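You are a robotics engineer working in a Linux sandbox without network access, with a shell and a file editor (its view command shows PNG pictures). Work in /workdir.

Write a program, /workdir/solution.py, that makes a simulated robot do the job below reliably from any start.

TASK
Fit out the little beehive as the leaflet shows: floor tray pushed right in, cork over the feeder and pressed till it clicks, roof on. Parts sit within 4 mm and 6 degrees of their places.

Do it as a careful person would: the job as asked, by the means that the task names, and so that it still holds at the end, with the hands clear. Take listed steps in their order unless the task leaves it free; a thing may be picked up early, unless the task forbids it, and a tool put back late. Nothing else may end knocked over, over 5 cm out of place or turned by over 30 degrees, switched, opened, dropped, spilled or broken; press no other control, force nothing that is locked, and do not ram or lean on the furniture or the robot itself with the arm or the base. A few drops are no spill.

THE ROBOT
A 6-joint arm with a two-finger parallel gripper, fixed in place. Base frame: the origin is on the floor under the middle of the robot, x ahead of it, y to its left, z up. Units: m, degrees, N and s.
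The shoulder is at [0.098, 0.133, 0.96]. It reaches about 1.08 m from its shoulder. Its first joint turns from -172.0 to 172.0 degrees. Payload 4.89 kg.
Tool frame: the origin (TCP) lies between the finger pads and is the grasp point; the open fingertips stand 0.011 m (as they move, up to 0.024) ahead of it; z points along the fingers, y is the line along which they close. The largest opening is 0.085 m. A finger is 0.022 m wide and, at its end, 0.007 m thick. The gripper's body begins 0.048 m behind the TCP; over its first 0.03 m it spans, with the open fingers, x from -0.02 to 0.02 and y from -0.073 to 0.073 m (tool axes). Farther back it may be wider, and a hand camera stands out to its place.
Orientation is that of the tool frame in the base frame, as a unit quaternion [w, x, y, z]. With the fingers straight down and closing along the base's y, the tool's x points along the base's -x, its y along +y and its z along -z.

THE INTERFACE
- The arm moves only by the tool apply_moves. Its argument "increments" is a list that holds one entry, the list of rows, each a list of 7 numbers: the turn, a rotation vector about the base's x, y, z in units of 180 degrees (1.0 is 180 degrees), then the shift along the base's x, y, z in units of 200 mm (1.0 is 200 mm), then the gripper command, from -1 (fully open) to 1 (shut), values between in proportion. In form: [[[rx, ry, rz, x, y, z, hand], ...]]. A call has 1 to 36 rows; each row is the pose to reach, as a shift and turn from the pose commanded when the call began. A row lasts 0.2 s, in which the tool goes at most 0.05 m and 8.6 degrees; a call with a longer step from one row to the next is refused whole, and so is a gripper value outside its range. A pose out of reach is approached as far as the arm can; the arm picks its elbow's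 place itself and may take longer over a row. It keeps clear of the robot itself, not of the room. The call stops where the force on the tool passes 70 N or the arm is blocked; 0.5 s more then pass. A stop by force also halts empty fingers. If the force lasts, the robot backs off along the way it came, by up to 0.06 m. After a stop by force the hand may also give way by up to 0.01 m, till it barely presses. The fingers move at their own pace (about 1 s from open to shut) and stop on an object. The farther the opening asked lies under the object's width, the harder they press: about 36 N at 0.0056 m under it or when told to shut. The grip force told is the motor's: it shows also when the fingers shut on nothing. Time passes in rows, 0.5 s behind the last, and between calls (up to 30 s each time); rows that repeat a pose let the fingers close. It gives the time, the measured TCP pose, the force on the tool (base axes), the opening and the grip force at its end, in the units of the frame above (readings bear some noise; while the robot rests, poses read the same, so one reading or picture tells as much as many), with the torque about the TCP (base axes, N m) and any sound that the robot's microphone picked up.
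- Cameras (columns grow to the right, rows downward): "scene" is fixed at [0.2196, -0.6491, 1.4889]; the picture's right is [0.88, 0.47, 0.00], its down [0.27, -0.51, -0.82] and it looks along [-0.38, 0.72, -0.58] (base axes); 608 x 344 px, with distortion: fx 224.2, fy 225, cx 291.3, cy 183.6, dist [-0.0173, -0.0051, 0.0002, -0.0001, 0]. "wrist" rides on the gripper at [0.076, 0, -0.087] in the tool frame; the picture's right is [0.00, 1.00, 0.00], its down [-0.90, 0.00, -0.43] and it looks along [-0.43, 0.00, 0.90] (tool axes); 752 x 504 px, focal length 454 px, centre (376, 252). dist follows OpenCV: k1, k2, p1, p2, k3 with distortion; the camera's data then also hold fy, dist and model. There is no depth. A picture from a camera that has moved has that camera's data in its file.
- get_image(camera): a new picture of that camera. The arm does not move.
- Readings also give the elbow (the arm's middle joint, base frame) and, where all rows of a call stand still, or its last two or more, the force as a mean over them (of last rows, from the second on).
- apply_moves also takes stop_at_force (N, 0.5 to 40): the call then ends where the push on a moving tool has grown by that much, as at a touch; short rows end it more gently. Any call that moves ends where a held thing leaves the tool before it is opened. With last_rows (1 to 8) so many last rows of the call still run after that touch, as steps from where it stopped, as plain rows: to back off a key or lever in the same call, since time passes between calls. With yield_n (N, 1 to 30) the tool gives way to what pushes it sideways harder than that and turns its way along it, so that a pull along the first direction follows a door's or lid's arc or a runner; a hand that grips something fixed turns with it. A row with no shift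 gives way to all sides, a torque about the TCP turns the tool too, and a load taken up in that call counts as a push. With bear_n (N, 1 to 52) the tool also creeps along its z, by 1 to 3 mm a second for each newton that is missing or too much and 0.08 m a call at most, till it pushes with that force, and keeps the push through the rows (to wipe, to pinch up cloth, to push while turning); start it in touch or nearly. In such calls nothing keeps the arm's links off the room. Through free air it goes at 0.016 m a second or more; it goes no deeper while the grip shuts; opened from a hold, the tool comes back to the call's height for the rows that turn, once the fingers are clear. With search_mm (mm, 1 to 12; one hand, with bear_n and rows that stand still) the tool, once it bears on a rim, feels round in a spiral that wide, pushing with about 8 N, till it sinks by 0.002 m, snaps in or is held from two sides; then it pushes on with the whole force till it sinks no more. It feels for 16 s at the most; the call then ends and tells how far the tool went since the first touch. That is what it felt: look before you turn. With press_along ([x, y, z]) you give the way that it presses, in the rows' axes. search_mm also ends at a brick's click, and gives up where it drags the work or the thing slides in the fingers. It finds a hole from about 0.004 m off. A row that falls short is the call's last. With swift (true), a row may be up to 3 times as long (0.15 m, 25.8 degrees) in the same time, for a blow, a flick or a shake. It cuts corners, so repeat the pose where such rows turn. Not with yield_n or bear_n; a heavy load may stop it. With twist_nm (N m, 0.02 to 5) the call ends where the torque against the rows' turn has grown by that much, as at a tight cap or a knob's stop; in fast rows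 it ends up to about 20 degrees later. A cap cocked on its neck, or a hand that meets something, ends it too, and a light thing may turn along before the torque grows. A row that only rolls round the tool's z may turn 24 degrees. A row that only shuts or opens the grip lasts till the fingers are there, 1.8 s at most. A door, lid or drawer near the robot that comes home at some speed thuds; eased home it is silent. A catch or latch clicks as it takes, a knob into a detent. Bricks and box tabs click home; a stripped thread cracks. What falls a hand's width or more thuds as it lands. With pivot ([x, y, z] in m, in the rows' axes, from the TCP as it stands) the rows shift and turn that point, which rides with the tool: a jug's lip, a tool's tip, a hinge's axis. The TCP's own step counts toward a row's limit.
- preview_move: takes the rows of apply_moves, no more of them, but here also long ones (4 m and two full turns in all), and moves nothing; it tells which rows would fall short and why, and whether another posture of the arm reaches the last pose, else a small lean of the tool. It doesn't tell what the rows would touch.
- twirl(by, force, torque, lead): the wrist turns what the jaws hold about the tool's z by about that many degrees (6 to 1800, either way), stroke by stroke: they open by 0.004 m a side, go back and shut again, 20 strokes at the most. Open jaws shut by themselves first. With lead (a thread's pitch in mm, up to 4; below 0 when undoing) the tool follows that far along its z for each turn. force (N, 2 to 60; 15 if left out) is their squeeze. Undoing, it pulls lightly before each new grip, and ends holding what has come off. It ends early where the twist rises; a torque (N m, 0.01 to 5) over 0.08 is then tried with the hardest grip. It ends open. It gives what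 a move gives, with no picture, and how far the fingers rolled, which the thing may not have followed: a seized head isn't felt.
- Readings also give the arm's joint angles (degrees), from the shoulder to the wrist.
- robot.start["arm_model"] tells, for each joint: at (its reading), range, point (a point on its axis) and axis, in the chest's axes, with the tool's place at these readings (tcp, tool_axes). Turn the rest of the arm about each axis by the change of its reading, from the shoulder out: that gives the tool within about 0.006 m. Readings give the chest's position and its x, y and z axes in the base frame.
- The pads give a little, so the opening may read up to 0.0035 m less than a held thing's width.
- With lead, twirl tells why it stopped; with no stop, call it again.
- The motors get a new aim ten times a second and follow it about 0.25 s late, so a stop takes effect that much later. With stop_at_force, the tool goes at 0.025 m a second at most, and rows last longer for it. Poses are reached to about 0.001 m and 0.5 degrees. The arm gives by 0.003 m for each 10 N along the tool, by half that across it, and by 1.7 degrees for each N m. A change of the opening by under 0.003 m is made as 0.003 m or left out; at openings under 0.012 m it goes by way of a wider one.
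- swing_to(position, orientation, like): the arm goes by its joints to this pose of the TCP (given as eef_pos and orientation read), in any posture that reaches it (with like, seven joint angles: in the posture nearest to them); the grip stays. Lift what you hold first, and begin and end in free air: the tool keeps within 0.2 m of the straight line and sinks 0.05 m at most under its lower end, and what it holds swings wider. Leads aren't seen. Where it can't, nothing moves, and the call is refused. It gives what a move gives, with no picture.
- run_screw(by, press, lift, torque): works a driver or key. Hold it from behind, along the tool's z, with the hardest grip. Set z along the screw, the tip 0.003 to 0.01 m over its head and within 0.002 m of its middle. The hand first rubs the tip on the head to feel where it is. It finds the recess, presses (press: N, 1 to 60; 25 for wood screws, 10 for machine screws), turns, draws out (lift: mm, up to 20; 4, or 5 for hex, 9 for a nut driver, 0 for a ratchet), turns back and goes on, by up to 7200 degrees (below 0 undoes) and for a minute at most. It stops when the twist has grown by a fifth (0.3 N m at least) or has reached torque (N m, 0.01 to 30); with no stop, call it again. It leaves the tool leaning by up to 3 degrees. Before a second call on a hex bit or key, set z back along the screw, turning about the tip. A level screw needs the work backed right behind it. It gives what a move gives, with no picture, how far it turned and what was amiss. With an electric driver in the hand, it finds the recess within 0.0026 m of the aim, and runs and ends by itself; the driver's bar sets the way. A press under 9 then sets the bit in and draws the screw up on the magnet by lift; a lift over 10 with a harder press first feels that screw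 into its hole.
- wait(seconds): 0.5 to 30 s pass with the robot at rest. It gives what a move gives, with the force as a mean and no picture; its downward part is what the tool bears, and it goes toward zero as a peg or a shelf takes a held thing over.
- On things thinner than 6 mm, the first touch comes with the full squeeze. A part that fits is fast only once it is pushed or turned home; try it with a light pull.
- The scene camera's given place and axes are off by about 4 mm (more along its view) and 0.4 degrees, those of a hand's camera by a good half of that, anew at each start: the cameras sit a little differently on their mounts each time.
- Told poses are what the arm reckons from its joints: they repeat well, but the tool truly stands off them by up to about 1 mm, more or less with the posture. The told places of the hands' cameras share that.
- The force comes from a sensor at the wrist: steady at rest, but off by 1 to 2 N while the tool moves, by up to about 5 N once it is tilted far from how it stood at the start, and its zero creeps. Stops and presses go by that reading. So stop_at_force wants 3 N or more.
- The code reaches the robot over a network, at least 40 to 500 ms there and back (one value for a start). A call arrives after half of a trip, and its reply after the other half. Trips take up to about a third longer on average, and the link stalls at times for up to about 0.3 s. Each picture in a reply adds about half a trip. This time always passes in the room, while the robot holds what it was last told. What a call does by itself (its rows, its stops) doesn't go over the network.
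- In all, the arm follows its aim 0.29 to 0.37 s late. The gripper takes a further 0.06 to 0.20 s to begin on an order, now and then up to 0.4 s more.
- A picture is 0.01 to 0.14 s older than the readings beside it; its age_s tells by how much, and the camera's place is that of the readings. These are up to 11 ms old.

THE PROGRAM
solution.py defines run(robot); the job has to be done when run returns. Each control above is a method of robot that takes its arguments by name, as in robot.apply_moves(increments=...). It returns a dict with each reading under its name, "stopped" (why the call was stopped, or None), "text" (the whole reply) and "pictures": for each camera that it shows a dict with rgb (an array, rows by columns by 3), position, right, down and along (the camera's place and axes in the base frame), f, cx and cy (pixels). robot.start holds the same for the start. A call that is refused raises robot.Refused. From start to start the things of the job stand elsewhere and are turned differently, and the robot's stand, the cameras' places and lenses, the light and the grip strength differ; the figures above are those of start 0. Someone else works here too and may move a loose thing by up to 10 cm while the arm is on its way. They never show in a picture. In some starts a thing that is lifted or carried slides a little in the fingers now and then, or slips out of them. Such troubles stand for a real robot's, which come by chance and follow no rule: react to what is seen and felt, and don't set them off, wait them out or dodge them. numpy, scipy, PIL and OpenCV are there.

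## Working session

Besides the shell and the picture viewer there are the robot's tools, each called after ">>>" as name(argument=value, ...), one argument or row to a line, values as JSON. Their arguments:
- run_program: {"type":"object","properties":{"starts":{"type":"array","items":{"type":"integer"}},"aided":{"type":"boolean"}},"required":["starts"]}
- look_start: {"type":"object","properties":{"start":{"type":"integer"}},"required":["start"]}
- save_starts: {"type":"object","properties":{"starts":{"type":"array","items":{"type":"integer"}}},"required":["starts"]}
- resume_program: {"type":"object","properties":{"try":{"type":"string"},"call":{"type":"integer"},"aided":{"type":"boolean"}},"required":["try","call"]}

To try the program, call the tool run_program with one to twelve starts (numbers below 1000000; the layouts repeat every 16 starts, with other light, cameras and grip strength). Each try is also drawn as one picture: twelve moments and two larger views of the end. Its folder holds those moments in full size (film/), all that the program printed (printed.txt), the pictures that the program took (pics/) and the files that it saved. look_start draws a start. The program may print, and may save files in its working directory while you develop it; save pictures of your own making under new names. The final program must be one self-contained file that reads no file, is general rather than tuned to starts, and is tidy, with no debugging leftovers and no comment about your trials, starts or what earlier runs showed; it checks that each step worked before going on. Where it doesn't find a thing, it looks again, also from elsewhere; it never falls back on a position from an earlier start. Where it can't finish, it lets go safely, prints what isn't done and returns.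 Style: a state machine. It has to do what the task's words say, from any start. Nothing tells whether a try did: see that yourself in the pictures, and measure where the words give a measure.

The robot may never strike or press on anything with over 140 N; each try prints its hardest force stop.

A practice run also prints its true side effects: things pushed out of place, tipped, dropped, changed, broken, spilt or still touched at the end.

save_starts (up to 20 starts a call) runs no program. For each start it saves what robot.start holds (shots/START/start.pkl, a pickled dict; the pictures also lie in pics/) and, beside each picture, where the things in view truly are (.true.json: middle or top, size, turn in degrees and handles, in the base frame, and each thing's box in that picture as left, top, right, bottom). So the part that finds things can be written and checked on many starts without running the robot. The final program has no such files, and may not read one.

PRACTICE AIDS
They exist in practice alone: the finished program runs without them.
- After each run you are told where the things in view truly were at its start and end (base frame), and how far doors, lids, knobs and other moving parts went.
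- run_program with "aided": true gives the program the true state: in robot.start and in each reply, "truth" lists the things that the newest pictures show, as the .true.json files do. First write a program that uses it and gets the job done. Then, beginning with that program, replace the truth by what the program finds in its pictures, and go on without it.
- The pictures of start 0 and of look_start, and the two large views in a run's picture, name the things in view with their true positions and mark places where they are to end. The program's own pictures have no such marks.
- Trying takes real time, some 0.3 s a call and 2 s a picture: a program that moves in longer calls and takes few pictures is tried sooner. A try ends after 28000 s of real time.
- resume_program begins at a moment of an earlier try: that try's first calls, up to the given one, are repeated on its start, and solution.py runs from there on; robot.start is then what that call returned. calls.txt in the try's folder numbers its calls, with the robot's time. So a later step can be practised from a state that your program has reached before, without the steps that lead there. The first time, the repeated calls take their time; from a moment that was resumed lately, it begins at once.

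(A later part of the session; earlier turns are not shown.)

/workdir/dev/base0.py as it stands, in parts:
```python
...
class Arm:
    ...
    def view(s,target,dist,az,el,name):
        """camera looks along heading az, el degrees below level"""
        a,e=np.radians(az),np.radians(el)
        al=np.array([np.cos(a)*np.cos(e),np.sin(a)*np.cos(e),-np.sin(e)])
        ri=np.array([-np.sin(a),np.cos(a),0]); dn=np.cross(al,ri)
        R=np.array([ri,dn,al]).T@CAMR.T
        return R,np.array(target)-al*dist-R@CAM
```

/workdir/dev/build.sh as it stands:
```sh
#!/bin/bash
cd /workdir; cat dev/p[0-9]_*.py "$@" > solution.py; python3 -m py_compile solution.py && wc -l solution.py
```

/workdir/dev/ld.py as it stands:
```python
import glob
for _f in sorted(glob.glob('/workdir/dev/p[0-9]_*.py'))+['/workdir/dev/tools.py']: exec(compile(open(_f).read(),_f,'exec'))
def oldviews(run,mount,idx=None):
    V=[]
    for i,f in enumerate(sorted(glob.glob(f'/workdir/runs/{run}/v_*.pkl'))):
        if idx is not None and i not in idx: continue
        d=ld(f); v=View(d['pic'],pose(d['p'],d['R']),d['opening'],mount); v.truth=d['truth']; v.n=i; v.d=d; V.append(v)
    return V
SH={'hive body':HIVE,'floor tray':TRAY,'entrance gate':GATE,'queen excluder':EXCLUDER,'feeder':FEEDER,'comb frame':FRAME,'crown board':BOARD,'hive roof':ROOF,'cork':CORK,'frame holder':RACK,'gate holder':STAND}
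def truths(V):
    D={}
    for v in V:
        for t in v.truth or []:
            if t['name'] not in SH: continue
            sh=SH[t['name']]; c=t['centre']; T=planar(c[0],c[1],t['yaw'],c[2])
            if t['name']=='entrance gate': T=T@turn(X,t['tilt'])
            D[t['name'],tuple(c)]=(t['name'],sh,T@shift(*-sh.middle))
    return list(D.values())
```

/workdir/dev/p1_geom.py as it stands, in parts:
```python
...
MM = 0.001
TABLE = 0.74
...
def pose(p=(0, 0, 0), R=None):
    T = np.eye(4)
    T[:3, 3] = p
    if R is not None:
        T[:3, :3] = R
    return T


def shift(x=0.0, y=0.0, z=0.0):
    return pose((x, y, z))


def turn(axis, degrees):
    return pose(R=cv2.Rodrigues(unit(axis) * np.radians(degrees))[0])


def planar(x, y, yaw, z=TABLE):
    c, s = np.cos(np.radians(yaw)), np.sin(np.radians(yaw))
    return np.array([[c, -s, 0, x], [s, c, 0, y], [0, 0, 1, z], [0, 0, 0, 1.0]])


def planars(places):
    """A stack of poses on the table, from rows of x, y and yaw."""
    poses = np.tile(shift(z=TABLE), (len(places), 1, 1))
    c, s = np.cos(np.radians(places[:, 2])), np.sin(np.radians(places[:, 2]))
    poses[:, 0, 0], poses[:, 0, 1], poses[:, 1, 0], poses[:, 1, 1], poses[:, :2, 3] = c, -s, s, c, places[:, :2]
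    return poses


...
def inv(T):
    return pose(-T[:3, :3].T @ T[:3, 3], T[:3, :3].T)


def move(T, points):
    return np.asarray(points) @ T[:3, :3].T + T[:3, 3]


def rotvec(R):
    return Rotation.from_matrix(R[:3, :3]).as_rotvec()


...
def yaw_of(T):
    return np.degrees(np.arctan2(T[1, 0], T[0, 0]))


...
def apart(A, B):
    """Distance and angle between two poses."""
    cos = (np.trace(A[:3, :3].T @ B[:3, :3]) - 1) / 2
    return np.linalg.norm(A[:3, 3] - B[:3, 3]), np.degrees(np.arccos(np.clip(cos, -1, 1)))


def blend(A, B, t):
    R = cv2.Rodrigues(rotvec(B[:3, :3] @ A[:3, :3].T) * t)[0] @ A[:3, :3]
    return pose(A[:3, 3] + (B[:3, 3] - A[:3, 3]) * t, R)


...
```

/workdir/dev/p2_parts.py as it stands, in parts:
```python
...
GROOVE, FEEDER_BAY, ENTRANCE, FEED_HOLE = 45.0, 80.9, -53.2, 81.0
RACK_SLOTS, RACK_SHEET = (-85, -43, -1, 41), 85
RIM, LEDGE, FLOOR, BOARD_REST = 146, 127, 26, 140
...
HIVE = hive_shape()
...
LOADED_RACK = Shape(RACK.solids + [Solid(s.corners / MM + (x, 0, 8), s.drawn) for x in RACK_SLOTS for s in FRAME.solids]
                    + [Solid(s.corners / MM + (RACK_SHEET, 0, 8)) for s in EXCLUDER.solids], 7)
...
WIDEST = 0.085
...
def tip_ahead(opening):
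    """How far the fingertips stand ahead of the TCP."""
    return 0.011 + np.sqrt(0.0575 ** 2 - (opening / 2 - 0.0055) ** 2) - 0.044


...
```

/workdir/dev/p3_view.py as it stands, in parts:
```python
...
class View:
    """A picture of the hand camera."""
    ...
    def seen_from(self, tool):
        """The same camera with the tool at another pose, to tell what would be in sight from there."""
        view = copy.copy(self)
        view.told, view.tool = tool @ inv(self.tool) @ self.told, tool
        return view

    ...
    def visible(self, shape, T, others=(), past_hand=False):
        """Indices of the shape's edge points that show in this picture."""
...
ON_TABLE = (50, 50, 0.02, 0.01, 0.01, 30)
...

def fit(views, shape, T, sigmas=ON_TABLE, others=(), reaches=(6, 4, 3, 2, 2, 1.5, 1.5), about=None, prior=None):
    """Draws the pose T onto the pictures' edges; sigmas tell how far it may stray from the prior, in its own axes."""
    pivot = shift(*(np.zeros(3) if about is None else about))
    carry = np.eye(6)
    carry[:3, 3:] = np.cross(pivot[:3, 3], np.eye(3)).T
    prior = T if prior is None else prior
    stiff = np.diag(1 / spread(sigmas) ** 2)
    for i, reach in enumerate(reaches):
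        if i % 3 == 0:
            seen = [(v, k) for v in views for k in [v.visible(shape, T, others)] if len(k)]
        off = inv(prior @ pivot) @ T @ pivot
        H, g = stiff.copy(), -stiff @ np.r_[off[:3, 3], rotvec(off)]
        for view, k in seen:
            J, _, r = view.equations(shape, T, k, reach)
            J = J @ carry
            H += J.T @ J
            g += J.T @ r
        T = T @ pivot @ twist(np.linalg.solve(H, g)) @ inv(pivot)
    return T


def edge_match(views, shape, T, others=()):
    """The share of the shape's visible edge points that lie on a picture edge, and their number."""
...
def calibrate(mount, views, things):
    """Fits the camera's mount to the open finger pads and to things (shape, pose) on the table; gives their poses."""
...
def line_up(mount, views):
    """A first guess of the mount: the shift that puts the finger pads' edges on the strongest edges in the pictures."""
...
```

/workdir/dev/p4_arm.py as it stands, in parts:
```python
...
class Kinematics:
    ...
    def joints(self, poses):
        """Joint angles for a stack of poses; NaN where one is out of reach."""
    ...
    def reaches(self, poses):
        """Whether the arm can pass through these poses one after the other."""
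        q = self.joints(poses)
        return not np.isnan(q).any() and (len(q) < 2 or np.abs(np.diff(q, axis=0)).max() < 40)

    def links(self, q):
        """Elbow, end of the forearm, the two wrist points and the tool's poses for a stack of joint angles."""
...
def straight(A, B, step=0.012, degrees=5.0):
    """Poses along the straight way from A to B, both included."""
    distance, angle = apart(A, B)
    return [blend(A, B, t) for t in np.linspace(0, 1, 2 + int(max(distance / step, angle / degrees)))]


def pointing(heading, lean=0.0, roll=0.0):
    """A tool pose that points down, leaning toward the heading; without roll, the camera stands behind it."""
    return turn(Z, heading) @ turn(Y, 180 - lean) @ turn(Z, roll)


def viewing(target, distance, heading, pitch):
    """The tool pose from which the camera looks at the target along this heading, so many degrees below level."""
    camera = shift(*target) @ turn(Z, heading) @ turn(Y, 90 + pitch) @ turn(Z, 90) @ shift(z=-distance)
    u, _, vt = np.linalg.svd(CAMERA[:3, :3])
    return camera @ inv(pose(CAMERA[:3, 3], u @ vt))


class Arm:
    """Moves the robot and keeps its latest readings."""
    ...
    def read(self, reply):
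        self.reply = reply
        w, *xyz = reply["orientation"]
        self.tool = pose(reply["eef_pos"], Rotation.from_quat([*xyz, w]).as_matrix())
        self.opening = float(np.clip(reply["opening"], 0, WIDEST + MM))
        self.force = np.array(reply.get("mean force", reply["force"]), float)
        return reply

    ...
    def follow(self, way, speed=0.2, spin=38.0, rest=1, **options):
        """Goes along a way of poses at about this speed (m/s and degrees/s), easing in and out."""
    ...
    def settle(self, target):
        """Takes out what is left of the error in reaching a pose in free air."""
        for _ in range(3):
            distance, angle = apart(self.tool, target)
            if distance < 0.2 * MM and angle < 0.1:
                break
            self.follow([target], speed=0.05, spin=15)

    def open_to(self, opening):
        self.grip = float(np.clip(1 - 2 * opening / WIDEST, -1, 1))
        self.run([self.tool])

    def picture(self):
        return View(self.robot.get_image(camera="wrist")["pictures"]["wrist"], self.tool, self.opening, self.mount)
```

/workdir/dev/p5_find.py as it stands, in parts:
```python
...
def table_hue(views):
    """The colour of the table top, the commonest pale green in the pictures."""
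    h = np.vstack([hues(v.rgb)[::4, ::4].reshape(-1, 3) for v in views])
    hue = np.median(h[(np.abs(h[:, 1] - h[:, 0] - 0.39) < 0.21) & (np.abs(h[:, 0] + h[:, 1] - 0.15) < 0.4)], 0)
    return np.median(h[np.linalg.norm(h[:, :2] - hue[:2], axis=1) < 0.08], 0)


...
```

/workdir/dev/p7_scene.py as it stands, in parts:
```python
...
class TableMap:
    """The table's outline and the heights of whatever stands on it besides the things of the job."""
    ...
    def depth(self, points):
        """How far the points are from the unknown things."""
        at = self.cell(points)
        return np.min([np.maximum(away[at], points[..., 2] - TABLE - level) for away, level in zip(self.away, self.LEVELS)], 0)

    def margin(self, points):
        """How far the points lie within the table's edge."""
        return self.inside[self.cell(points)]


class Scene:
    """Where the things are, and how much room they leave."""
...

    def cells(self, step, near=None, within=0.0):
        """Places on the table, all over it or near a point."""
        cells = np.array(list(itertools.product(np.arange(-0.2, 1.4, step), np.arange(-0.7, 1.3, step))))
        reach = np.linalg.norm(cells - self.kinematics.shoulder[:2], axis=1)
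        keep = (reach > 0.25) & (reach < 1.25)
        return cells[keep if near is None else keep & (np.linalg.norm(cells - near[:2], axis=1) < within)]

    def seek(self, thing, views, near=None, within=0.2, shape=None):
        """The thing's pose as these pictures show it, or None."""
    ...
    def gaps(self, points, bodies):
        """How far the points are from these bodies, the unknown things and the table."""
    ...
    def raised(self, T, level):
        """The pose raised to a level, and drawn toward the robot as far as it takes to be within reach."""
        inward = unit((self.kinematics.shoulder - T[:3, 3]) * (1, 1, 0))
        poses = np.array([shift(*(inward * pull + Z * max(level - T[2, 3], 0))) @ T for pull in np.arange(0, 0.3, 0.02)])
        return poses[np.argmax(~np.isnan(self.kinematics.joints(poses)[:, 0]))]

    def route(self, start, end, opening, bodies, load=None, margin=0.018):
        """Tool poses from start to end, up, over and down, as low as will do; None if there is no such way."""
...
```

View /workdir/tmp/o.png

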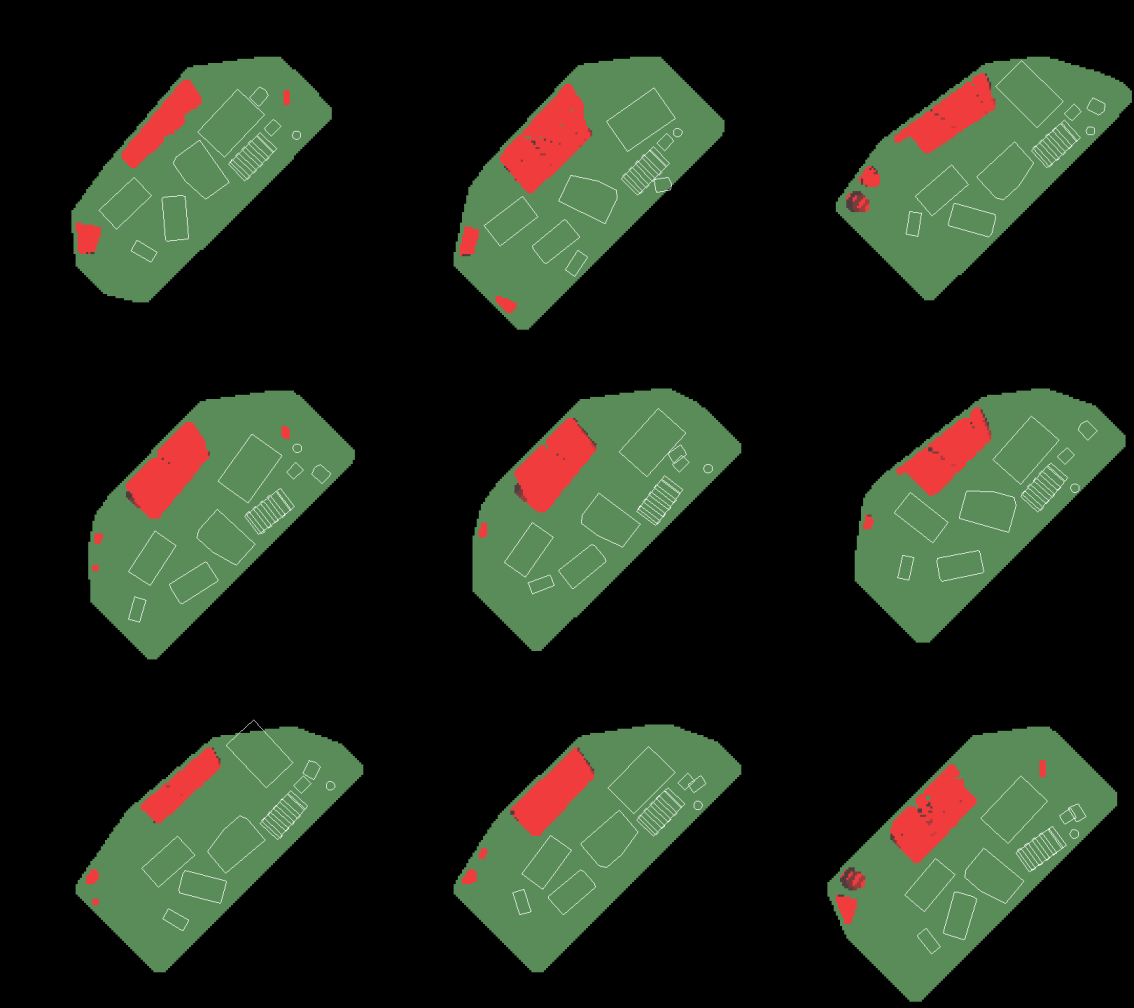

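```bash
cd /workdir
python3 - <<'EOF'
s=open('dev/p3_view.py').read()
s=s.replace('''def fit(views, shape, T, sigmas=ON_TABLE, others=(), reaches=(6, 4, 3, 2, 2, 1.5, 1.5), about=None, prior=None):
    """Draws the pose T onto the pictures' edges; sigmas tell how far it may stray from the prior, in its own axes."""
    pivot = shift(*(np.zeros(3) if about is None else about))
    carry = np.eye(6)
    carry[:3, 3:] = np.cross(pivot[:3, 3], np.eye(3)).T
''','''def fit(views, shape, T, sigmas=ON_TABLE, others=(), reaches=(6, 4, 3, 2, 2, 1.5, 1.5), pivot=np.eye(4), prior=None):
    """Draws the pose T onto the pictures' edges; sigmas tell how far it may stray from the prior, in the pivot's axes."""
    carry = np.kron(np.eye(2), pivot[:3, :3])
    carry[:3, 3:] = np.cross(pivot[:3, 3], np.eye(3)).T @ pivot[:3, :3]
''')
open('dev/p3_view.py','w').write(s)
EOF
cat > dev/p8_skills.py <<'EOF'


# ---------------------------------------------------------------- looking, taking and setting down

class Trouble(Exception):
    """Something didn't go as it should; the step may be tried again."""


STANDOFF = 0.09
SNUG = np.array([0.8, 5, 2]) * MM
IN_HAND = (5, 0.6, 5, 1.0, 6, 1.0)


class Hand:
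    """The robot's skills: it looks at things, takes them, carries them and lets them go."""

    def __init__(self, robot):
        self.arm = Arm(robot)
        self.scene = Scene(self.arm.kinematics)
        self.view = None
        self.held = self.hold = self.grasp = None

    @property
    def load(self):
        return None if self.held is None else (self.held.shape, self.hold)

    def in_sight(self, *but):
        """The bodies that may hide others, the one in the hand among them."""
        carried = [] if self.held in (None, *but) else [(self.held.shape, self.arm.tool @ self.hold)]
        return self.scene.bodies(self.held, *but) + carried

    def go(self, way, **options):
        """Follows a way that should be free."""
        stopped = self.arm.follow(way, **options)
        self.check_hold()
        if stopped:
            raise Trouble(f"the arm was stopped: {stopped}")

    def feel(self, target, speed, force=4.0):
        """Goes slowly toward a pose; tells whether something was in the way."""
        stopped = self.arm.follow([target], speed=speed, spin=10, stop_at_force=force)
        self.check_hold()
        return bool(stopped)

    def check_hold(self):
        if self.held is not None and self.arm.opening < self.grasp.width - 4 * MM * (self.grasp.width > 5 * MM) - 2 * MM:
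            thing, self.held = self.held, None
            thing.pose, thing.seat = None, None
            raise Trouble(f"the {thing.name} slipped out of the fingers")

    def travel(self, target, margin=0.018):
        for room in (margin, margin / 2):
            way = self.scene.route(self.arm.tool, target, self.arm.opening, self.scene.bodies(self.held), self.load, room)
            if way is not None:
                return self.go(way, speed=0.2 if self.held is None else 0.14)
        raise Trouble("there is no free way")

    def look(self):
        self.view = self.arm.picture()
        return self.view

    def outlooks(self, thing, distance, count=1):
        """Tool poses that show much of the thing, the later ones from other sides."""
        bodies, options = self.scene.bodies(self.held), []
        now = self.arm.kinematics.joints(self.arm.tool)[0]
        for heading, pitch, extra in itertools.product(range(0, 360, 30), (85, 65, 50), (0, 0.08)):
            T = viewing(thing.middle, distance + extra, heading, pitch)
            if self.scene.room([T], self.arm.opening, bodies, self.load).min() > 0.025:
                screens = self.scene.bodies(thing, self.held) + ([(self.held.shape, T @ self.hold)] if self.held else [])
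                shown = len(self.view.seen_from(T).visible(*thing.body, screens)) / (1 + 2 * extra)
                options.append([shown * (1 - np.abs(self.arm.kinematics.joints(T)[0] - now).max() / 700), T])
        chosen = []
        while options and len(chosen) < count:
            chosen.append(max(options, key=lambda o: o[0])[1])
            options = [o for o in options if apart(o[1], chosen[-1])[1] > 70]
        return chosen

    def view_from(self, T):
        self.travel(T)
        return self.look()

    def refit(self, thing, views, sigmas=None):
        """Follows the thing's pose in new pictures; tells whether it is still about where it was."""
        others = self.in_sight(thing)
        sigmas = sigmas or ((8, 8, 8, 6, 6, 6) if len(thing.rests) > 1 else (8, 8, 0.5, 0.2, 0.2, 5))
        T = fit(views, *thing.body, sigmas, others, (9, 6, 4, 3, 2, 2, 1.5, 1.5))
        match, count = edge_match(views, thing.shape, T, others)
        note("refit", thing, T, match, count)
        if match < 0.45 or count < 20:
            return False
        self.scene.place(thing, T)
        return True

    def find(self, thing, views=()):
        """Looks for a thing that isn't where it was: in these pictures, around its last place, then all over."""
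        near = None if thing.pose is None else thing.middle
        thing.pose = None
        for round_ in range(3):
            T = self.scene.seek(thing, views, near if round_ < 2 else None) if views else None
            if T is not None:
                return self.scene.place(thing, T)
        raise Trouble(f"the {thing.name} isn't to be seen")

    def way_to(self, thing, grasp):
        at = thing.pose @ grasp.pose
        return straight(at @ shift(z=-STANDOFF), at)

    def choose(self, thing, grasps, usable):
        """The best grasp that the thing allows where it lies, and for which usable is true."""
        bodies, now = self.scene.bodies(), self.arm.kinematics.joints(self.arm.tool)[0]
        options = []
        for grasp in grasps:
            way = self.way_to(thing, grasp)
            if self.arm.kinematics.reaches(way + [shift(z=0.04) @ way[-1]]):
                room = self.scene.room(way, grasp.opening, bodies)
                if (room > SNUG).all():
                    q = self.arm.kinematics.joints(way[0])[0]
                    cramped = max(0.0, 1 - room[1] / 0.02) / 2 + max(0.0, 1 - q[2] / 30) / 2
                    options.append((grasp.cost + cramped + np.abs(q - now).max() / 900, grasp))
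        return next((grasp for _, grasp in sorted(options, key=lambda o: o[0]) if usable(grasp)), None)

    def take(self, thing, grasp):
        """Takes hold of the thing; tells False if it turns out to lie elsewhere than thought."""
        before = thing.pose
        self.arm.open_to(grasp.opening)
        self.travel(self.way_to(thing, grasp)[0])
        if not self.refit(thing, [self.look()]):
            self.find(thing, [self.view])
        distance, angle = apart(before, thing.pose)
        if distance > 6 * MM or angle > 6:
            return False
        at = thing.pose @ grasp.pose
        self.go([at @ shift(z=-0.028)], speed=0.1)
        self.arm.settle(at @ shift(z=-0.028))
        if self.feel(at, 0.02, 6):
            self.go([at @ shift(z=-STANDOFF)], speed=0.1)
            raise Trouble(f"the fingers met something over the {thing.name}")
        self.arm.open_to(0.0)
        note("grip", thing, self.arm.opening, self.arm.reply["gripper_force"])
        if not -4.5 * MM < self.arm.opening - grasp.width < 5 * MM or self.arm.opening < 0.8 * MM:
            self.arm.open_to(grasp.opening)
            self.go([at @ shift(z=-STANDOFF)], speed=0.1)
            raise Trouble(f"the fingers missed the {thing.name}")
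        self.held, self.grasp, self.hold = thing, grasp, inv(self.arm.tool) @ thing.pose
        thing.seat = None
        return True

    def lift(self, height):
        self.go([shift(z=height) @ self.arm.tool], speed=0.06)

    def check_load(self):
        """Measures in the latest picture how the thing sits in the fingers."""
        thing, tool = self.held, self.view.tool
        sigmas, pivot = np.array(IN_HAND), inv(self.hold) @ shift(z=0.015)
        T = fit([self.view], thing.shape, tool @ self.hold, sigmas, (), (12, 8, 6, 4, 3, 2, 2, 1.5), pivot)
        match, count = edge_match([self.view], thing.shape, T)
        note("hold", thing, T, match, count, inv(pivot) @ inv(self.hold) @ inv(tool) @ T @ pivot)
        self.hold = inv(tool) @ T

    def release(self, opening=None):
        """Lets go, and draws the fingers back."""
        thing, self.held = self.held, None
        self.scene.place(thing, self.arm.tool @ self.hold)
        self.arm.open_to(opening or self.grasp.opening)
        self.go([self.arm.tool @ shift(z=-0.03), self.scene.raised(self.arm.tool @ shift(z=-0.07), 0)], speed=0.08)

    def set_down(self, T):
        """Sets what is held down on the table at the pose T."""
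        self.travel(shift(z=0.012) @ T @ inv(self.hold), 0.009)
        self.feel(shift(z=-4 * MM) @ T @ inv(self.hold), 0.008)
EOF
python3 - <<'EOF'
s=open('/workdir/dev/p7_scene.py').read()
s=s.replace('''    def cells(self, step''','''    def place(self, thing, T):
        """Notes a thing's pose; what is seated in the hive goes along with it."""
        thing.pose = T
        if thing is self.things["hive"]:
            for part in self.things.values():
                if part.seat is not None:
                    part.pose = T @ part.seat

    def cells(self, step''')
open('/workdir/dev/p7_scene.py','w').write(s)
EOF
cat > dev/p9_job.py <<'EOF'


# ---------------------------------------------------------------- the job

def at_mm(x, y, z):
    return shift(x * MM, y * MM, z * MM)


TRAY_HOME, TRAY_LET_GO, TRAY_OUTSIDE = at_mm(-23.5, 0, 8), at_mm(-88, 0, 11), at_mm(-239, 0, 12)
GATE_SEAT = at_mm(ENTRANCE, -68.8, FLOOR)
SURVEY = [(b, 1.0, 0.58, 55) for b in (-14, 12, 38, 64)] + [(b, 0.6, 0.5, 74) for b in (72, 46, 20, -6)]


class Job(Hand):
    """The steps of the leaflet."""

    def __init__(self, robot):
        super().__init__(robot)
        self.things = self.scene.things
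        self.hive, self.tray, self.gate = (self.things[name] for name in ("hive", "floor tray", "gate"))

    def sweep(self, stations):
        """Pictures from high above the table, toward points given by their bearing and range from the robot."""
        kinematics, views = self.arm.kinematics, []
        self.arm.open_to(WIDEST)
        for bearing, reach, distance, pitch in stations:
            target = planar(*kinematics.shoulder[:2], bearing) @ (reach, 0, 0, 1)
            q = kinematics.joints([self.arm.tool, viewing(target[:3], distance, bearing, pitch)])
            self.go(kinematics.links(np.linspace(*q, 30))[-1])
            views.append(self.look())
        return views

    def survey(self):
        scene, views = self.scene, self.sweep(SURVEY)
        scene.hue = table_hue(views)
        line_up(self.arm.mount, views)
        calibrate(self.arm.mount, views, [])
        for thing in self.things.values():
            if thing.name == "rack":
                large = [t for t in self.things.values() if t.pose is not None]
                for t, T in zip(large, calibrate(self.arm.mount, views, [t.body for t in large])):
                    t.pose = T
                thing.pose = scene.seek(thing, views, shape=LOADED_RACK)
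                for i, x in enumerate(RACK_SLOTS):
                    self.things[f"frame {i + 1}"].pose = thing.pose @ at_mm(x, 0, 8)
                self.things["excluder"].pose = thing.pose @ at_mm(RACK_SHEET, 0, 8)
            elif thing.blot is not None:
                thing.pose = scene.seek(thing, views)
        scene.table = TableMap(views, scene.hue, scene.bodies())

    def fits(self, thing, grasp, stations, H, but=(), spare=0.0):
        """Whether the thing, held so, can go through these poses in the frame H of the hive."""
        way = [T @ grasp.pose for a, b in zip(stations, stations[1:]) for T in straight(H @ a, H @ b, 0.02)]
        if not self.arm.kinematics.reaches(way + [way[-1] @ shift(z=-0.04)]):
            return False
        seated = [t for t in self.things.values() if t.seat is not None and t is not thing]
        outside = self.scene.bodies(thing, self.hive, *seated, *but)
        inside = [(HIVE, H)] + [(t.shape, H @ t.seat) for t in seated]
        return bool((self.scene.room(way, grasp.opening, outside, (thing.shape, inv(grasp.pose))) > SNUG + (spare, spare, 0)).all()
                    and (self.scene.room(way, grasp.opening, inside) > SNUG).all())

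    def pushes(self, H, spare=0.0):
        """Tool poses, in the tray's frame, with which the shut fingers can push it home."""
        bodies = self.scene.bodies(self.tray, self.hive) + [(HIVE, H)]
        for lean, roll in itertools.product((50, 42, 58), (180, 90, -90, 0)):
            ahead = 11 * np.cos(np.radians(lean)) if roll in (0, 180) else 7 * np.cos(np.radians(lean))
            P = at_mm(-104.8 - ahead, 0, 9) @ pointing(0, lean, roll) @ shift(z=-tip_ahead(0))
            way = straight(H @ at_mm(-12, 0, 0) @ TRAY_LET_GO @ P @ shift(z=-0.04), H @ TRAY_LET_GO @ P)
            if (self.scene.room(way + straight(way[-1], H @ TRAY_HOME @ P), 0.0, bodies) > SNUG + (0, spare, 0)).all():
                yield P

    def suits(self, H, spare):
        """Whether the hive, standing at H, leaves room to put in the tray and the gate."""
        return (any(self.fits(self.tray, g, [TRAY_OUTSIDE, TRAY_LET_GO], H, spare=spare) for g in self.tray.grasps if g.cost < 0.1)
                and next(self.pushes(H, spare), None) is not None
                and any(self.fits(self.gate, g, [at_mm(0, -20, 46) @ GATE_SEAT, at_mm(0, 0, 46) @ GATE_SEAT, GATE_SEAT], H, [self.tray], spare)
                        for g in self.gate.grasps if g.cost < 0.15 and g.pose[2, 0] < 0))

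    def make_room(self):
        hive, scene = self.hive, self.scene
        if self.suits(hive.pose, 0.004):
            return
        x, y, yaw = *hive.pose[:2, 3], yaw_of(hive.pose)
        others = scene.bodies(hive)
        low = np.array([move(t.pose, t.grasps[0].pose[:3, 3]) for t in self.things.values()
                        if t.grasps and t is not hive and t.pose is not None and t.shape.high[2] < 0.08])
        places = np.array(list(itertools.product(x + np.arange(-0.2, 0.21, 0.02), y + np.arange(-0.2, 0.21, 0.02), yaw + np.arange(-180, 180, 15))))
        reach = np.linalg.norm(places[:, :2] - self.arm.kinematics.shoulder[:2], axis=1)
        places, reach = places[reach < 0.8], reach[reach < 0.8]
        cost = np.hypot(places[:, 0] - x, places[:, 1] - y) / 0.1 + np.abs(places[:, 2] - yaw) / 120 + np.abs(reach - 0.65) / 0.15
        rim = np.unique(np.c_[HIVE.cage[:, :2], np.full(len(HIVE.cage), 0.016)], axis=0)
        for H in planars(places[np.argsort(cost)]):
            foot = move(H, rim)
            if (scene.table.margin(foot).min() > 0.03 and scene.gaps(foot, others).min() > 0.015
                    and HIVE.depth(move(inv(H), low * (1, 1, 0) + (0, 0, TABLE + 0.022))).min() > 0.06 and self.suits(H, 0.012)):
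                grasp = self.choose(hive, hive.grasps, lambda g: (scene.room([H @ g.pose, H @ g.pose @ shift(z=-0.07)], g.opening, others) > SNUG).all())
                if grasp is not None:
                    break
        else:
            raise Trouble("there is no place for the hive")
        note("hive to", H[:2, 3], yaw_of(H), hive.pose[:2, 3], yaw)
        if self.take(hive, grasp):
            self.lift(0.012)
            self.set_down(H)
            self.release()
            scene.place(hive, H)
EOF
cat > dev/dbg.py <<'EOF'

import pickle, time
np.set_printoptions(precision=3,suppress=True,linewidth=200)
_n=[0]; _A=[None]; _calls=[0]; LOUD=[True]; _log=open('log.txt','w')
def _fmt(a):
    if isinstance(a,Thing): return a.name
    if isinstance(a,np.ndarray) and a.shape==(4,4):
        return '[%s|%s]'%(' '.join('%.1f'%x for x in a[:3,3]*1000),' '.join('%.1f'%x for x in np.degrees(rotvec(a))))
    if isinstance(a,(float,np.floating)): return '%.4g'%a
    return str(a)
def note(*a):
    if a[0]=='refit': a=(a[0],a[1],inv(a[1].pose)@a[2])+a[3:]
    if a[0]=='hold': a=a[:2]+a[3:]
    print('#%d v%d t%.0f'%(_calls[0],_n[0]-1,_A[0].reply.get('time',0) if _A[0] else 0),*map(_fmt,a),file=_log,flush=True)
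def _picture(self):
    o=self.robot.get_image(camera="wrist"); P=o['pictures']['wrist']; _calls[0]+=1
    J=globals().get('_J')
    st=None if J is None else dict(poses={n:t.pose for n,t in J.things.items()},held=J.held and J.held.name,hold=J.hold)
    pickle.dump(dict(pic={k:v for k,v in P.items()},truth=o.get('truth'),p=self.tool[:3,3],R=self.tool[:3,:3],opening=self.opening,q=self.reply['joint angles'],mount=self.mount.error.copy(),state=st),open(f'v_{_n[0]:03d}.pkl','wb'))
    v=View(P,self.tool,self.opening,self.mount); v.n=_n[0]; v.truth=o.get('truth'); _n[0]+=1
    return v
Arm.picture=_picture
_read=Arm.read
def _rd(self,reply):
    _A[0]=self; r=_read(self,reply); _calls[0]+=1
    extra={k:v for k,v in reply.items() if k not in('time','eef_pos','orientation','force','moment','opening','gripper_force','joint angles','elbow','chest position','chest axes','stopped','text','pictures','truth','arm_model') and v is not None}
    if reply.get('stopped') or [k for k in extra if 'mean' not in k]: note('   reply',reply.get('stopped'),np.array(reply['force']),np.array(reply['moment']),extra)
    print(_calls[0]-1,reply.get('text'),file=_txt,flush=True)
    return r
_txt=open('replies.txt','w')
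Arm.read=_rd
EOF
cat > dev/e3.py <<'EOF'

def run(robot):
    global _J
    J=_J=Job(robot)
    J.survey(); note('mount',J.arm.mount.error*np.r_[[1000]*3,[57.3]*3])
    J.make_room()
    for T in J.outlooks(J.hive,0.33,2):
        J.refit(J.hive,[J.view_from(T)])
EOF
dev/build.sh dev/dbg.py dev/e3.py
```

```text
1294 solution.py
```

>>> run_program(
  starts=[0],
  aided=true,
)

```text
start 0: the program ran to its end; ended at 92 s after 35 calls; force stops 0; side effects: none; picture: runs/009_start0/film.png
truly, at the start (base frame, m): hive body middle [0.678, 0.342, 0.813], turned -145.0 degrees; floor tray middle [0.457, 0.458, 0.754], turned -175.0 degrees; entrance gate middle [1.038, 0.057, 0.745], turned 47.0 degrees; queen excluder middle [0.81, 0.032, 0.803], turned -45.0 degrees; feeder middle [0.298, 0.607, 0.792], turned 149.0 degrees; comb frame middle [0.689, 0.152, 0.798], turned -45.0 degrees; comb frame middle [0.719, 0.122, 0.798], turned -45.0 degrees; comb frame middle [0.749, 0.093, 0.798], turned -45.0 degrees; comb frame middle [0.779, 0.063, 0.798], turned -45.0 degrees; crown board middle [0.528, 0.697, 0.751], turned 134.0 degrees; hive roof middle [0.908, 0.194, 0.778], turned 137.0 degrees; cork middle [0.852, -0.119, 0.75], turned 36.0 degrees; frame holder middle [0.75, 0.092, 0.754], turned -45.0 degrees; gate holder middle [0.887, -0.003, 0.753], turned 45.0 degrees
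truly, at the end (base frame, m): hive body middle [0.679, 0.365, 0.813], turned 65.0 degrees; floor tray middle [0.457, 0.458, 0.754], turned -175.0 degrees; entrance gate middle [1.038, 0.057, 0.745], turned 47.0 degrees; queen excluder middle [0.81, 0.032, 0.803], turned -45.0 degrees; feeder middle [0.298, 0.607, 0.792], turned 149.0 degrees; comb frame middle [0.689, 0.152, 0.798], turned -45.0 degrees; comb frame middle [0.719, 0.122, 0.798], turned -45.0 degrees; comb frame middle [0.749, 0.093, 0.798], turned -45.0 degrees; comb frame middle [0.779, 0.063, 0.798], turned -45.0 degrees; crown board middle [0.528, 0.697, 0.751], turned 134.0 degrees; hive roof middle [0.908, 0.194, 0.778], turned 137.0 degrees; cork middle [0.852, -0.119, 0.75], turned 36.0 degrees; leaflet middle [0.898, 0.567, 0.873], turned -47.0 degrees; frame holder middle [0.75, 0.092, 0.754], turned -45.0 degrees
```

```bash
cd /workdir; cat runs/009_start0/log.txt; sed -n '1,200p' runs/009_start0/replies.txt | tail -n 75 | head -60 | cut -c1-260
```

```text
#2 v-1 t1    reply None [0.2 0.  0.1] [ 0.01  0.03 -0.01] {'mean force': [0.0, -0.01, -0.01], "joints allow a turn about the tool's z of": [190.0, -150.0]}
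#3 v-1 t4    reply None [-0.1  0.5  0. ] [-0.07  0.   -0.02] {"joints allow a turn about the tool's z of": [180.0, -160.0]}
#5 v0 t7    reply None [-0.1 -0.7  0. ] [ 0.1  -0.03  0.01] {"joints allow a turn about the tool's z of": [180.0, -160.0]}
#7 v1 t10    reply None [ 0.5 -0.6 -0.5] [0.09 0.06 0.03] {"joints allow a turn about the tool's z of": [180.0, -160.0]}
#9 v2 t14    reply None [ 0.8 -0.7 -0.1] [0.11 0.11 0.04] {"joints allow a turn about the tool's z of": [180.0, -160.0]}
#11 v3 t17    reply None [0.  0.4 0.3] [-0.02  0.01  0.03] {"joints allow a turn about the tool's z of": [190.0, -160.0]}
#13 v4 t20    reply None [-0.6  0.8  0.1] [-0.13 -0.08  0.02] {"joints allow a turn about the tool's z of": [180.0, -160.0]}
#15 v5 t23    reply None [-0.3  0.5 -0.1] [-0.11 -0.04  0.03] {"joints allow a turn about the tool's z of": [180.0, -160.0]}
#17 v6 t26    reply None [-0.2  0.3  0. ] [-0.05 -0.02  0.02] {"joints allow a turn about the tool's z of": [180.0, -160.0]}
#18 v7 t26 mount [-0.439 -0.439  2.412 -0.013 -0.094 -0.193]
#18 v7 t26 hive to [0.667 0.371] 64.91 [0.687 0.331] -145.1
#19 v7 t51    reply None [-0.3  0.  -0.3] [-0.01 -0.03  0.01] {'mean force': [-0.31, 0.21, -0.38], "joints allow a turn about the tool's z of": [180.0, -160.0]}
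#20 v7 t54    reply None [-0.5 -0.6  0. ] [ 0.08 -0.09  0.  ] {"joints allow a turn about the tool's z of": [190.0, -150.0]}
#21 v8 t54 refit hive [0.7 0.2 0.3|0.1 0.0 -0.0] 0.8484 243
#22 v8 t57    reply None [ 0.3 -0.2  0.1] [0.   0.04 0.01] {"joints allow a turn about the tool's z of": [190.0, -150.0]}
#23 v8 t58    reply None [-0.1  0.   0.2] [ 0.   -0.02  0.01] {"joints allow a turn about the tool's z of": [190.0, -150.0]}
#24 v8 t60    reply None [ 0.2  0.  -0.4] [-0.01  0.01  0.01] {"joints allow a turn about the tool's z of": [190.0, -150.0]}
#25 v8 t61    reply None [-0.1  0.2  0.5] [-0.04 -0.03  0.02] {"joints allow a turn about the tool's z of": [190.0, -150.0]}
#26 v8 t64    reply None [ 0.2 -0.4  0. ] [0.04 0.01 0.01] {"joints allow a turn about the tool's z of": [190.0, -150.0]}
#27 v8 t65    reply None [ 1.3 -0.9  0.2] [ 0.01  0.01 -0.04] {'mean force': [0.48, -0.46, 0.45], "joints allow a turn about the tool's z of": [190.0, -150.0]}
#27 v8 t65 grip hive 0.0121 35.9
#28 v8 t67    reply None [ 0.   0.3 -8.7] [-0.49 -0.34 -0.03] {"joints allow a turn about the tool's z of": [190.0, -150.0]}
#29 v8 t73    reply None [-0.1  0.2 -8.2] [0.14 0.45 0.  ] {"joints allow a turn about the tool's z of": [30.0, -310.0]}
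#30 v8 t76    reply stopped in row 9: the force on the tool changed by as much as was asked; the commanded pose now lies on the row's line, as far along as the tool got [-0.1 -0.1 -8.1] [0.24 0.39 0.01] {"joints allow a turn about the tool's z of": [30.0, -310.0], 'stopped in row 9': "the force on the tool changed by as much as was asked; the commanded pose now lies on the row's line, as far along as the tool got"}
#31 v8 t77    reply None [ 0.1 -0.2 -0.4] [ 0.04  0.01 -0.02] {'mean force': [0.09, -0.11, -1.47], "joints allow a turn about the tool's z of": [30.0, -310.0]}
#32 v8 t80    reply None [-0.1  0.  -0.6] [-0.01 -0.03 -0.03] {"joints allow a turn about the tool's z of": [30.0, -310.0]}
#33 v8 t85    reply None [ 0.1 -0.2 -0.5] [ 0.03  0.   -0.02] {"joints allow a turn about the tool's z of": [180.0, -160.0]}
#34 v9 t85 refit hive [1.4 2.1 0.1|-0.0 -0.1 0.1] 0.8739 575
#35 v9 t92    reply None [-0.3  0.4  0. ] [-0.08 -0.07  0.01] {"joints allow a turn about the tool's z of": [0.0, -340.0]}
#36 v10 t92 refit hive [-1.3 2.3 -0.1|0.2 0.1 -0.1] 0.8472 463
moment: [-0.01, -0.03, 0.01]
opening: 0.041
gripper_force: 0.0
joint angles: [-19.7, 7.6, 0.0, 83.0, 81.6, 92.3, -13.3]
elbow: [0.115, -0.012, 1.381]
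joints allow a turn about the tool's z of: [180.0, -160.0]
chest position: [0.0, -0.0001, 0.9601]
chest axes: [[1.0, 0.0, 0.0], [0.0, 1.0, 0.0], [0.0, 0.0, 1.0]]
19 time: 54.5
eef_pos: [0.7224, 0.2784, 0.9634]
orientation: [0.001, -0.301, 0.953, 0.003]
force: [-0.5, -0.6, 0.0]
moment: [0.08, -0.09, 0.0]
opening: 0.041
gripper_force: 0.0
joint angles: [11.9, 32.7, 0.0, 73.9, 106.6, 89.6, -23.2]
elbow: [0.283, 0.0539, 1.3179]
joints allow a turn about the tool's z of: [190.0, -150.0]
chest position: [0.0, -0.0001, 0.9601]
chest axes: [[1.0, 0.0001, 0.0], [-0.0001, 1.0, 0.0], [0.0, 0.0, 1.0]]
21 time: 57.0
eef_pos: [0.7213, 0.2788, 0.9024]
orientation: [0.001, -0.302, 0.953, 0.004]
force: [0.3, -0.2, 0.1]
moment: [0.0, 0.04, 0.01]
opening: 0.041
gripper_force: 0.0
joint angles: [12.0, 35.6, 0.0, 78.7, 114.3, 89.6, -23.1]
elbow: [0.2999, 0.058, 1.3061]
joints allow a turn about the tool's z of: [190.0, -150.0]
chest position: [0.0, -0.0001, 0.9601]
chest axes: [[1.0, 0.0, 0.0], [0.0, 1.0, 0.0], [0.0, 0.0, 1.0]]
22 time: 58.3
eef_pos: [0.7218, 0.279, 0.9017]
orientation: [0.001, -0.297, 0.955, 0.0]
force: [-0.1, 0.0, 0.2]
moment: [0.0, -0.02, 0.01]
opening: 0.041
gripper_force: 0.0
joint angles: [12.1, 35.7, 0.0, 78.7, 114.5, 90.1, -22.4]
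elbow: [0.301, 0.059, 1.305]
joints allow a turn about the tool's z of: [190.0, -150.0]
chest position: [0.0, -0.0001, 0.9601]
chest axes: [[1.0, 0.0, 0.0], [0.0, 1.0, 0.0], [0.0, 0.0, 1.0]]
23 time: 59.5
eef_pos: [0.7218, 0.279, 0.9018]
orientation: [0.001, -0.297, 0.955, 0.0]
force: [0.2, 0.0, -0.4]
moment: [-0.01, 0.01, 0.01]
opening: 0.041
gripper_force: 0.0
joint angles: [12.1, 35.7, 0.0, 78.7, 114.5, 90.1, -22.4]
elbow: [0.301, 0.059, 1.305]
joints allow a turn about the tool's z of: [190.0, -150.0]
chest position: [0.0, -0.0001, 0.9601]
chest axes: [[1.0, 0.0, 0.0], [0.0, 1.0, 0.0], [0.0, 0.0, 1.0]]
24 time: 60.8
eef_pos: [0.7221, 0.279, 0.9027]
orientation: [0.001, -0.301, 0.953, -0.001]
force: [-0.1, 0.2, 0.5]
```

View /workdir/runs/009_start0/film.png

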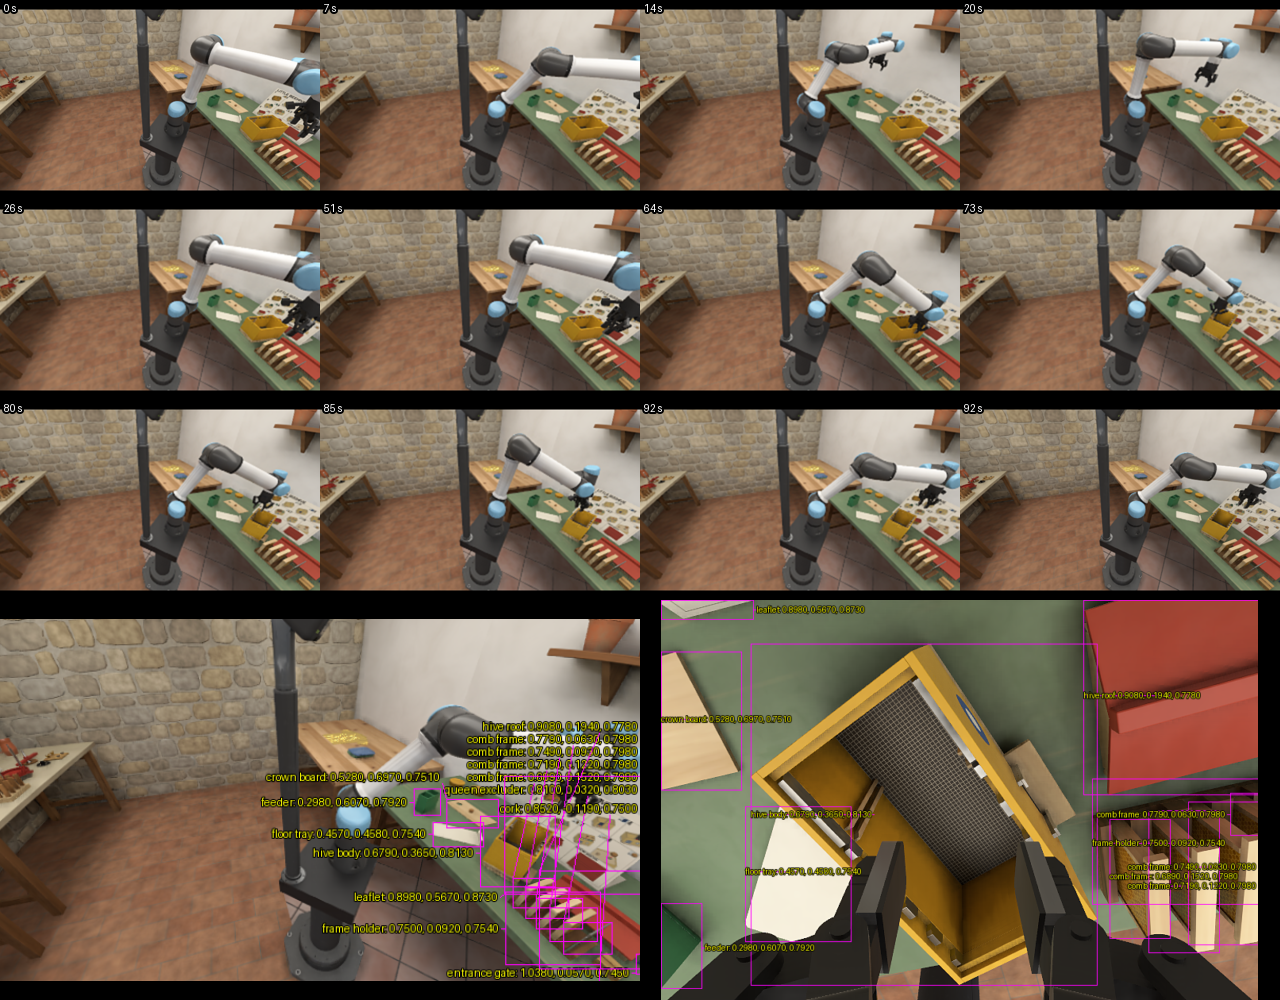

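```bash
cd /workdir
sed -i "s/if reply.get('stopped') or \[k for k in extra if 'mean' not in k\]: note('   reply',reply.get('stopped'),np.array(reply\['force'\]),np.array(reply\['moment'\]),extra)/extra={k:v for k,v in extra.items() if not k.startswith(('mean','joints allow','stopped'))}\n    if reply.get('stopped') or extra: note('   reply',(reply.get('stopped') or '')[:70],np.array(reply['force']),np.array(reply['moment']),extra or '')/" dev/dbg.py
cat > dev/e4.py <<'EOF'

def run(robot):
    A=Arm(robot); K=A.kinematics; C=[A.tool.copy()]
    note(robot.start['eef_pos'],robot.start['orientation'])
    def cmd(poses,tag,**o):
        s=C[0]
        rows=[[*(rotvec(T[:3,:3]@s[:3,:3].T)/np.pi),*((T[:3,3]-s[:3,3])/0.2),-1] for T in poses]
        A.read(robot.apply_moves(increments=[np.array(rows,float).tolist()],**o)); C[0]=poses[-1]
        q=K.joints([C[0],A.tool]); tip=lambda T:move(T,(0,0,0.11))
        note(tag,((A.tool-C[0])[:3,3]*1000).round(2),np.degrees(rotvec(A.tool[:3,:3]@C[0][:3,:3].T)).round(2),'tip',((tip(A.tool)-tip(C[0]))*1000).round(2),'dq',(q[1]-q[0]).round(3))
    def line(T,n,rest=0): return [blend(C[0],T,(i+1)/n) for i in range(n)]+[T]*rest
    T=shift(0.6,0.25,1.05)@pointing(20)
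    cmd(line(T,12),'go'); cmd([T]*5,'rest')
    for i in range(6): cmd(line(shift(x=0.0003)@C[0],1),'x+.3')
    for i in range(6): cmd(line(shift(x=-0.0003)@C[0],1),'x-.3')
    for i in range(5): cmd(line(shift(y=0.0003)@C[0],1),'y+.3')
    for i in range(4): cmd(line(C[0]@turn(Y,0.2),1),'ry+.2')
    for i in range(4): cmd(line(C[0]@turn(Z,0.2),1),'rz+.2')
    for i in range(5): cmd(line(shift(z=-0.004)@C[0],3),'z-4')
    for i in range(3): cmd(line(shift(z=-0.004)@C[0],3),'z-4 sf',stop_at_force=4)
    cmd(line(shift(z=0.02)@C[0],3),'z+20')
    for d in (X,-X,Y,-Y):
        T=C[0]; cmd(line(shift(*d*0.005)@T,2),'away'); cmd(line(T,2),'back')
EOF
dev/build.sh dev/dbg.py dev/e4.py
```

```text
1310 solution.py
```

>>> run_program(
  starts=[0],
)

```text
start 0: the program ran to its end; ended at 56 s after 44 calls; force stops 0; side effects: none; picture: runs/010_start0/film.png
truly, at the start (base frame, m): hive body middle [0.678, 0.342, 0.813], turned -145.0 degrees; floor tray middle [0.457, 0.458, 0.754], turned -175.0 degrees; entrance gate middle [1.038, 0.057, 0.745], turned 47.0 degrees; queen excluder middle [0.81, 0.032, 0.803], turned -45.0 degrees; feeder middle [0.298, 0.607, 0.792], turned 149.0 degrees; comb frame middle [0.689, 0.152, 0.798], turned -45.0 degrees; comb frame middle [0.719, 0.122, 0.798], turned -45.0 degrees; comb frame middle [0.749, 0.093, 0.798], turned -45.0 degrees; comb frame middle [0.779, 0.063, 0.798], turned -45.0 degrees; crown board middle [0.528, 0.697, 0.751], turned 134.0 degrees; hive roof middle [0.908, 0.194, 0.778], turned 137.0 degrees; cork middle [0.852, -0.119, 0.75], turned 36.0 degrees; frame holder middle [0.75, 0.092, 0.754], turned -45.0 degrees; gate holder middle [0.887, -0.003, 0.753], turned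 45.0 degrees
truly, at the end (base frame, m): hive body middle [0.678, 0.342, 0.813], turned -145.0 degrees; floor tray middle [0.457, 0.458, 0.754], turned -175.0 degrees; entrance gate middle [1.038, 0.057, 0.745], turned 47.0 degrees; queen excluder middle [0.81, 0.032, 0.803], turned -45.0 degrees; feeder middle [0.298, 0.607, 0.792], turned 149.0 degrees; comb frame middle [0.689, 0.152, 0.798], turned -45.0 degrees; comb frame middle [0.719, 0.122, 0.798], turned -45.0 degrees; comb frame middle [0.749, 0.093, 0.798], turned -45.0 degrees; comb frame middle [0.779, 0.063, 0.798], turned -45.0 degrees; crown board middle [0.528, 0.697, 0.751], turned 134.0 degrees; hive roof middle [0.908, 0.194, 0.778], turned 137.0 degrees; cork middle [0.852, -0.119, 0.75], turned 36.0 degrees; frame holder middle [0.75, 0.092, 0.754], turned -45.0 degrees
```

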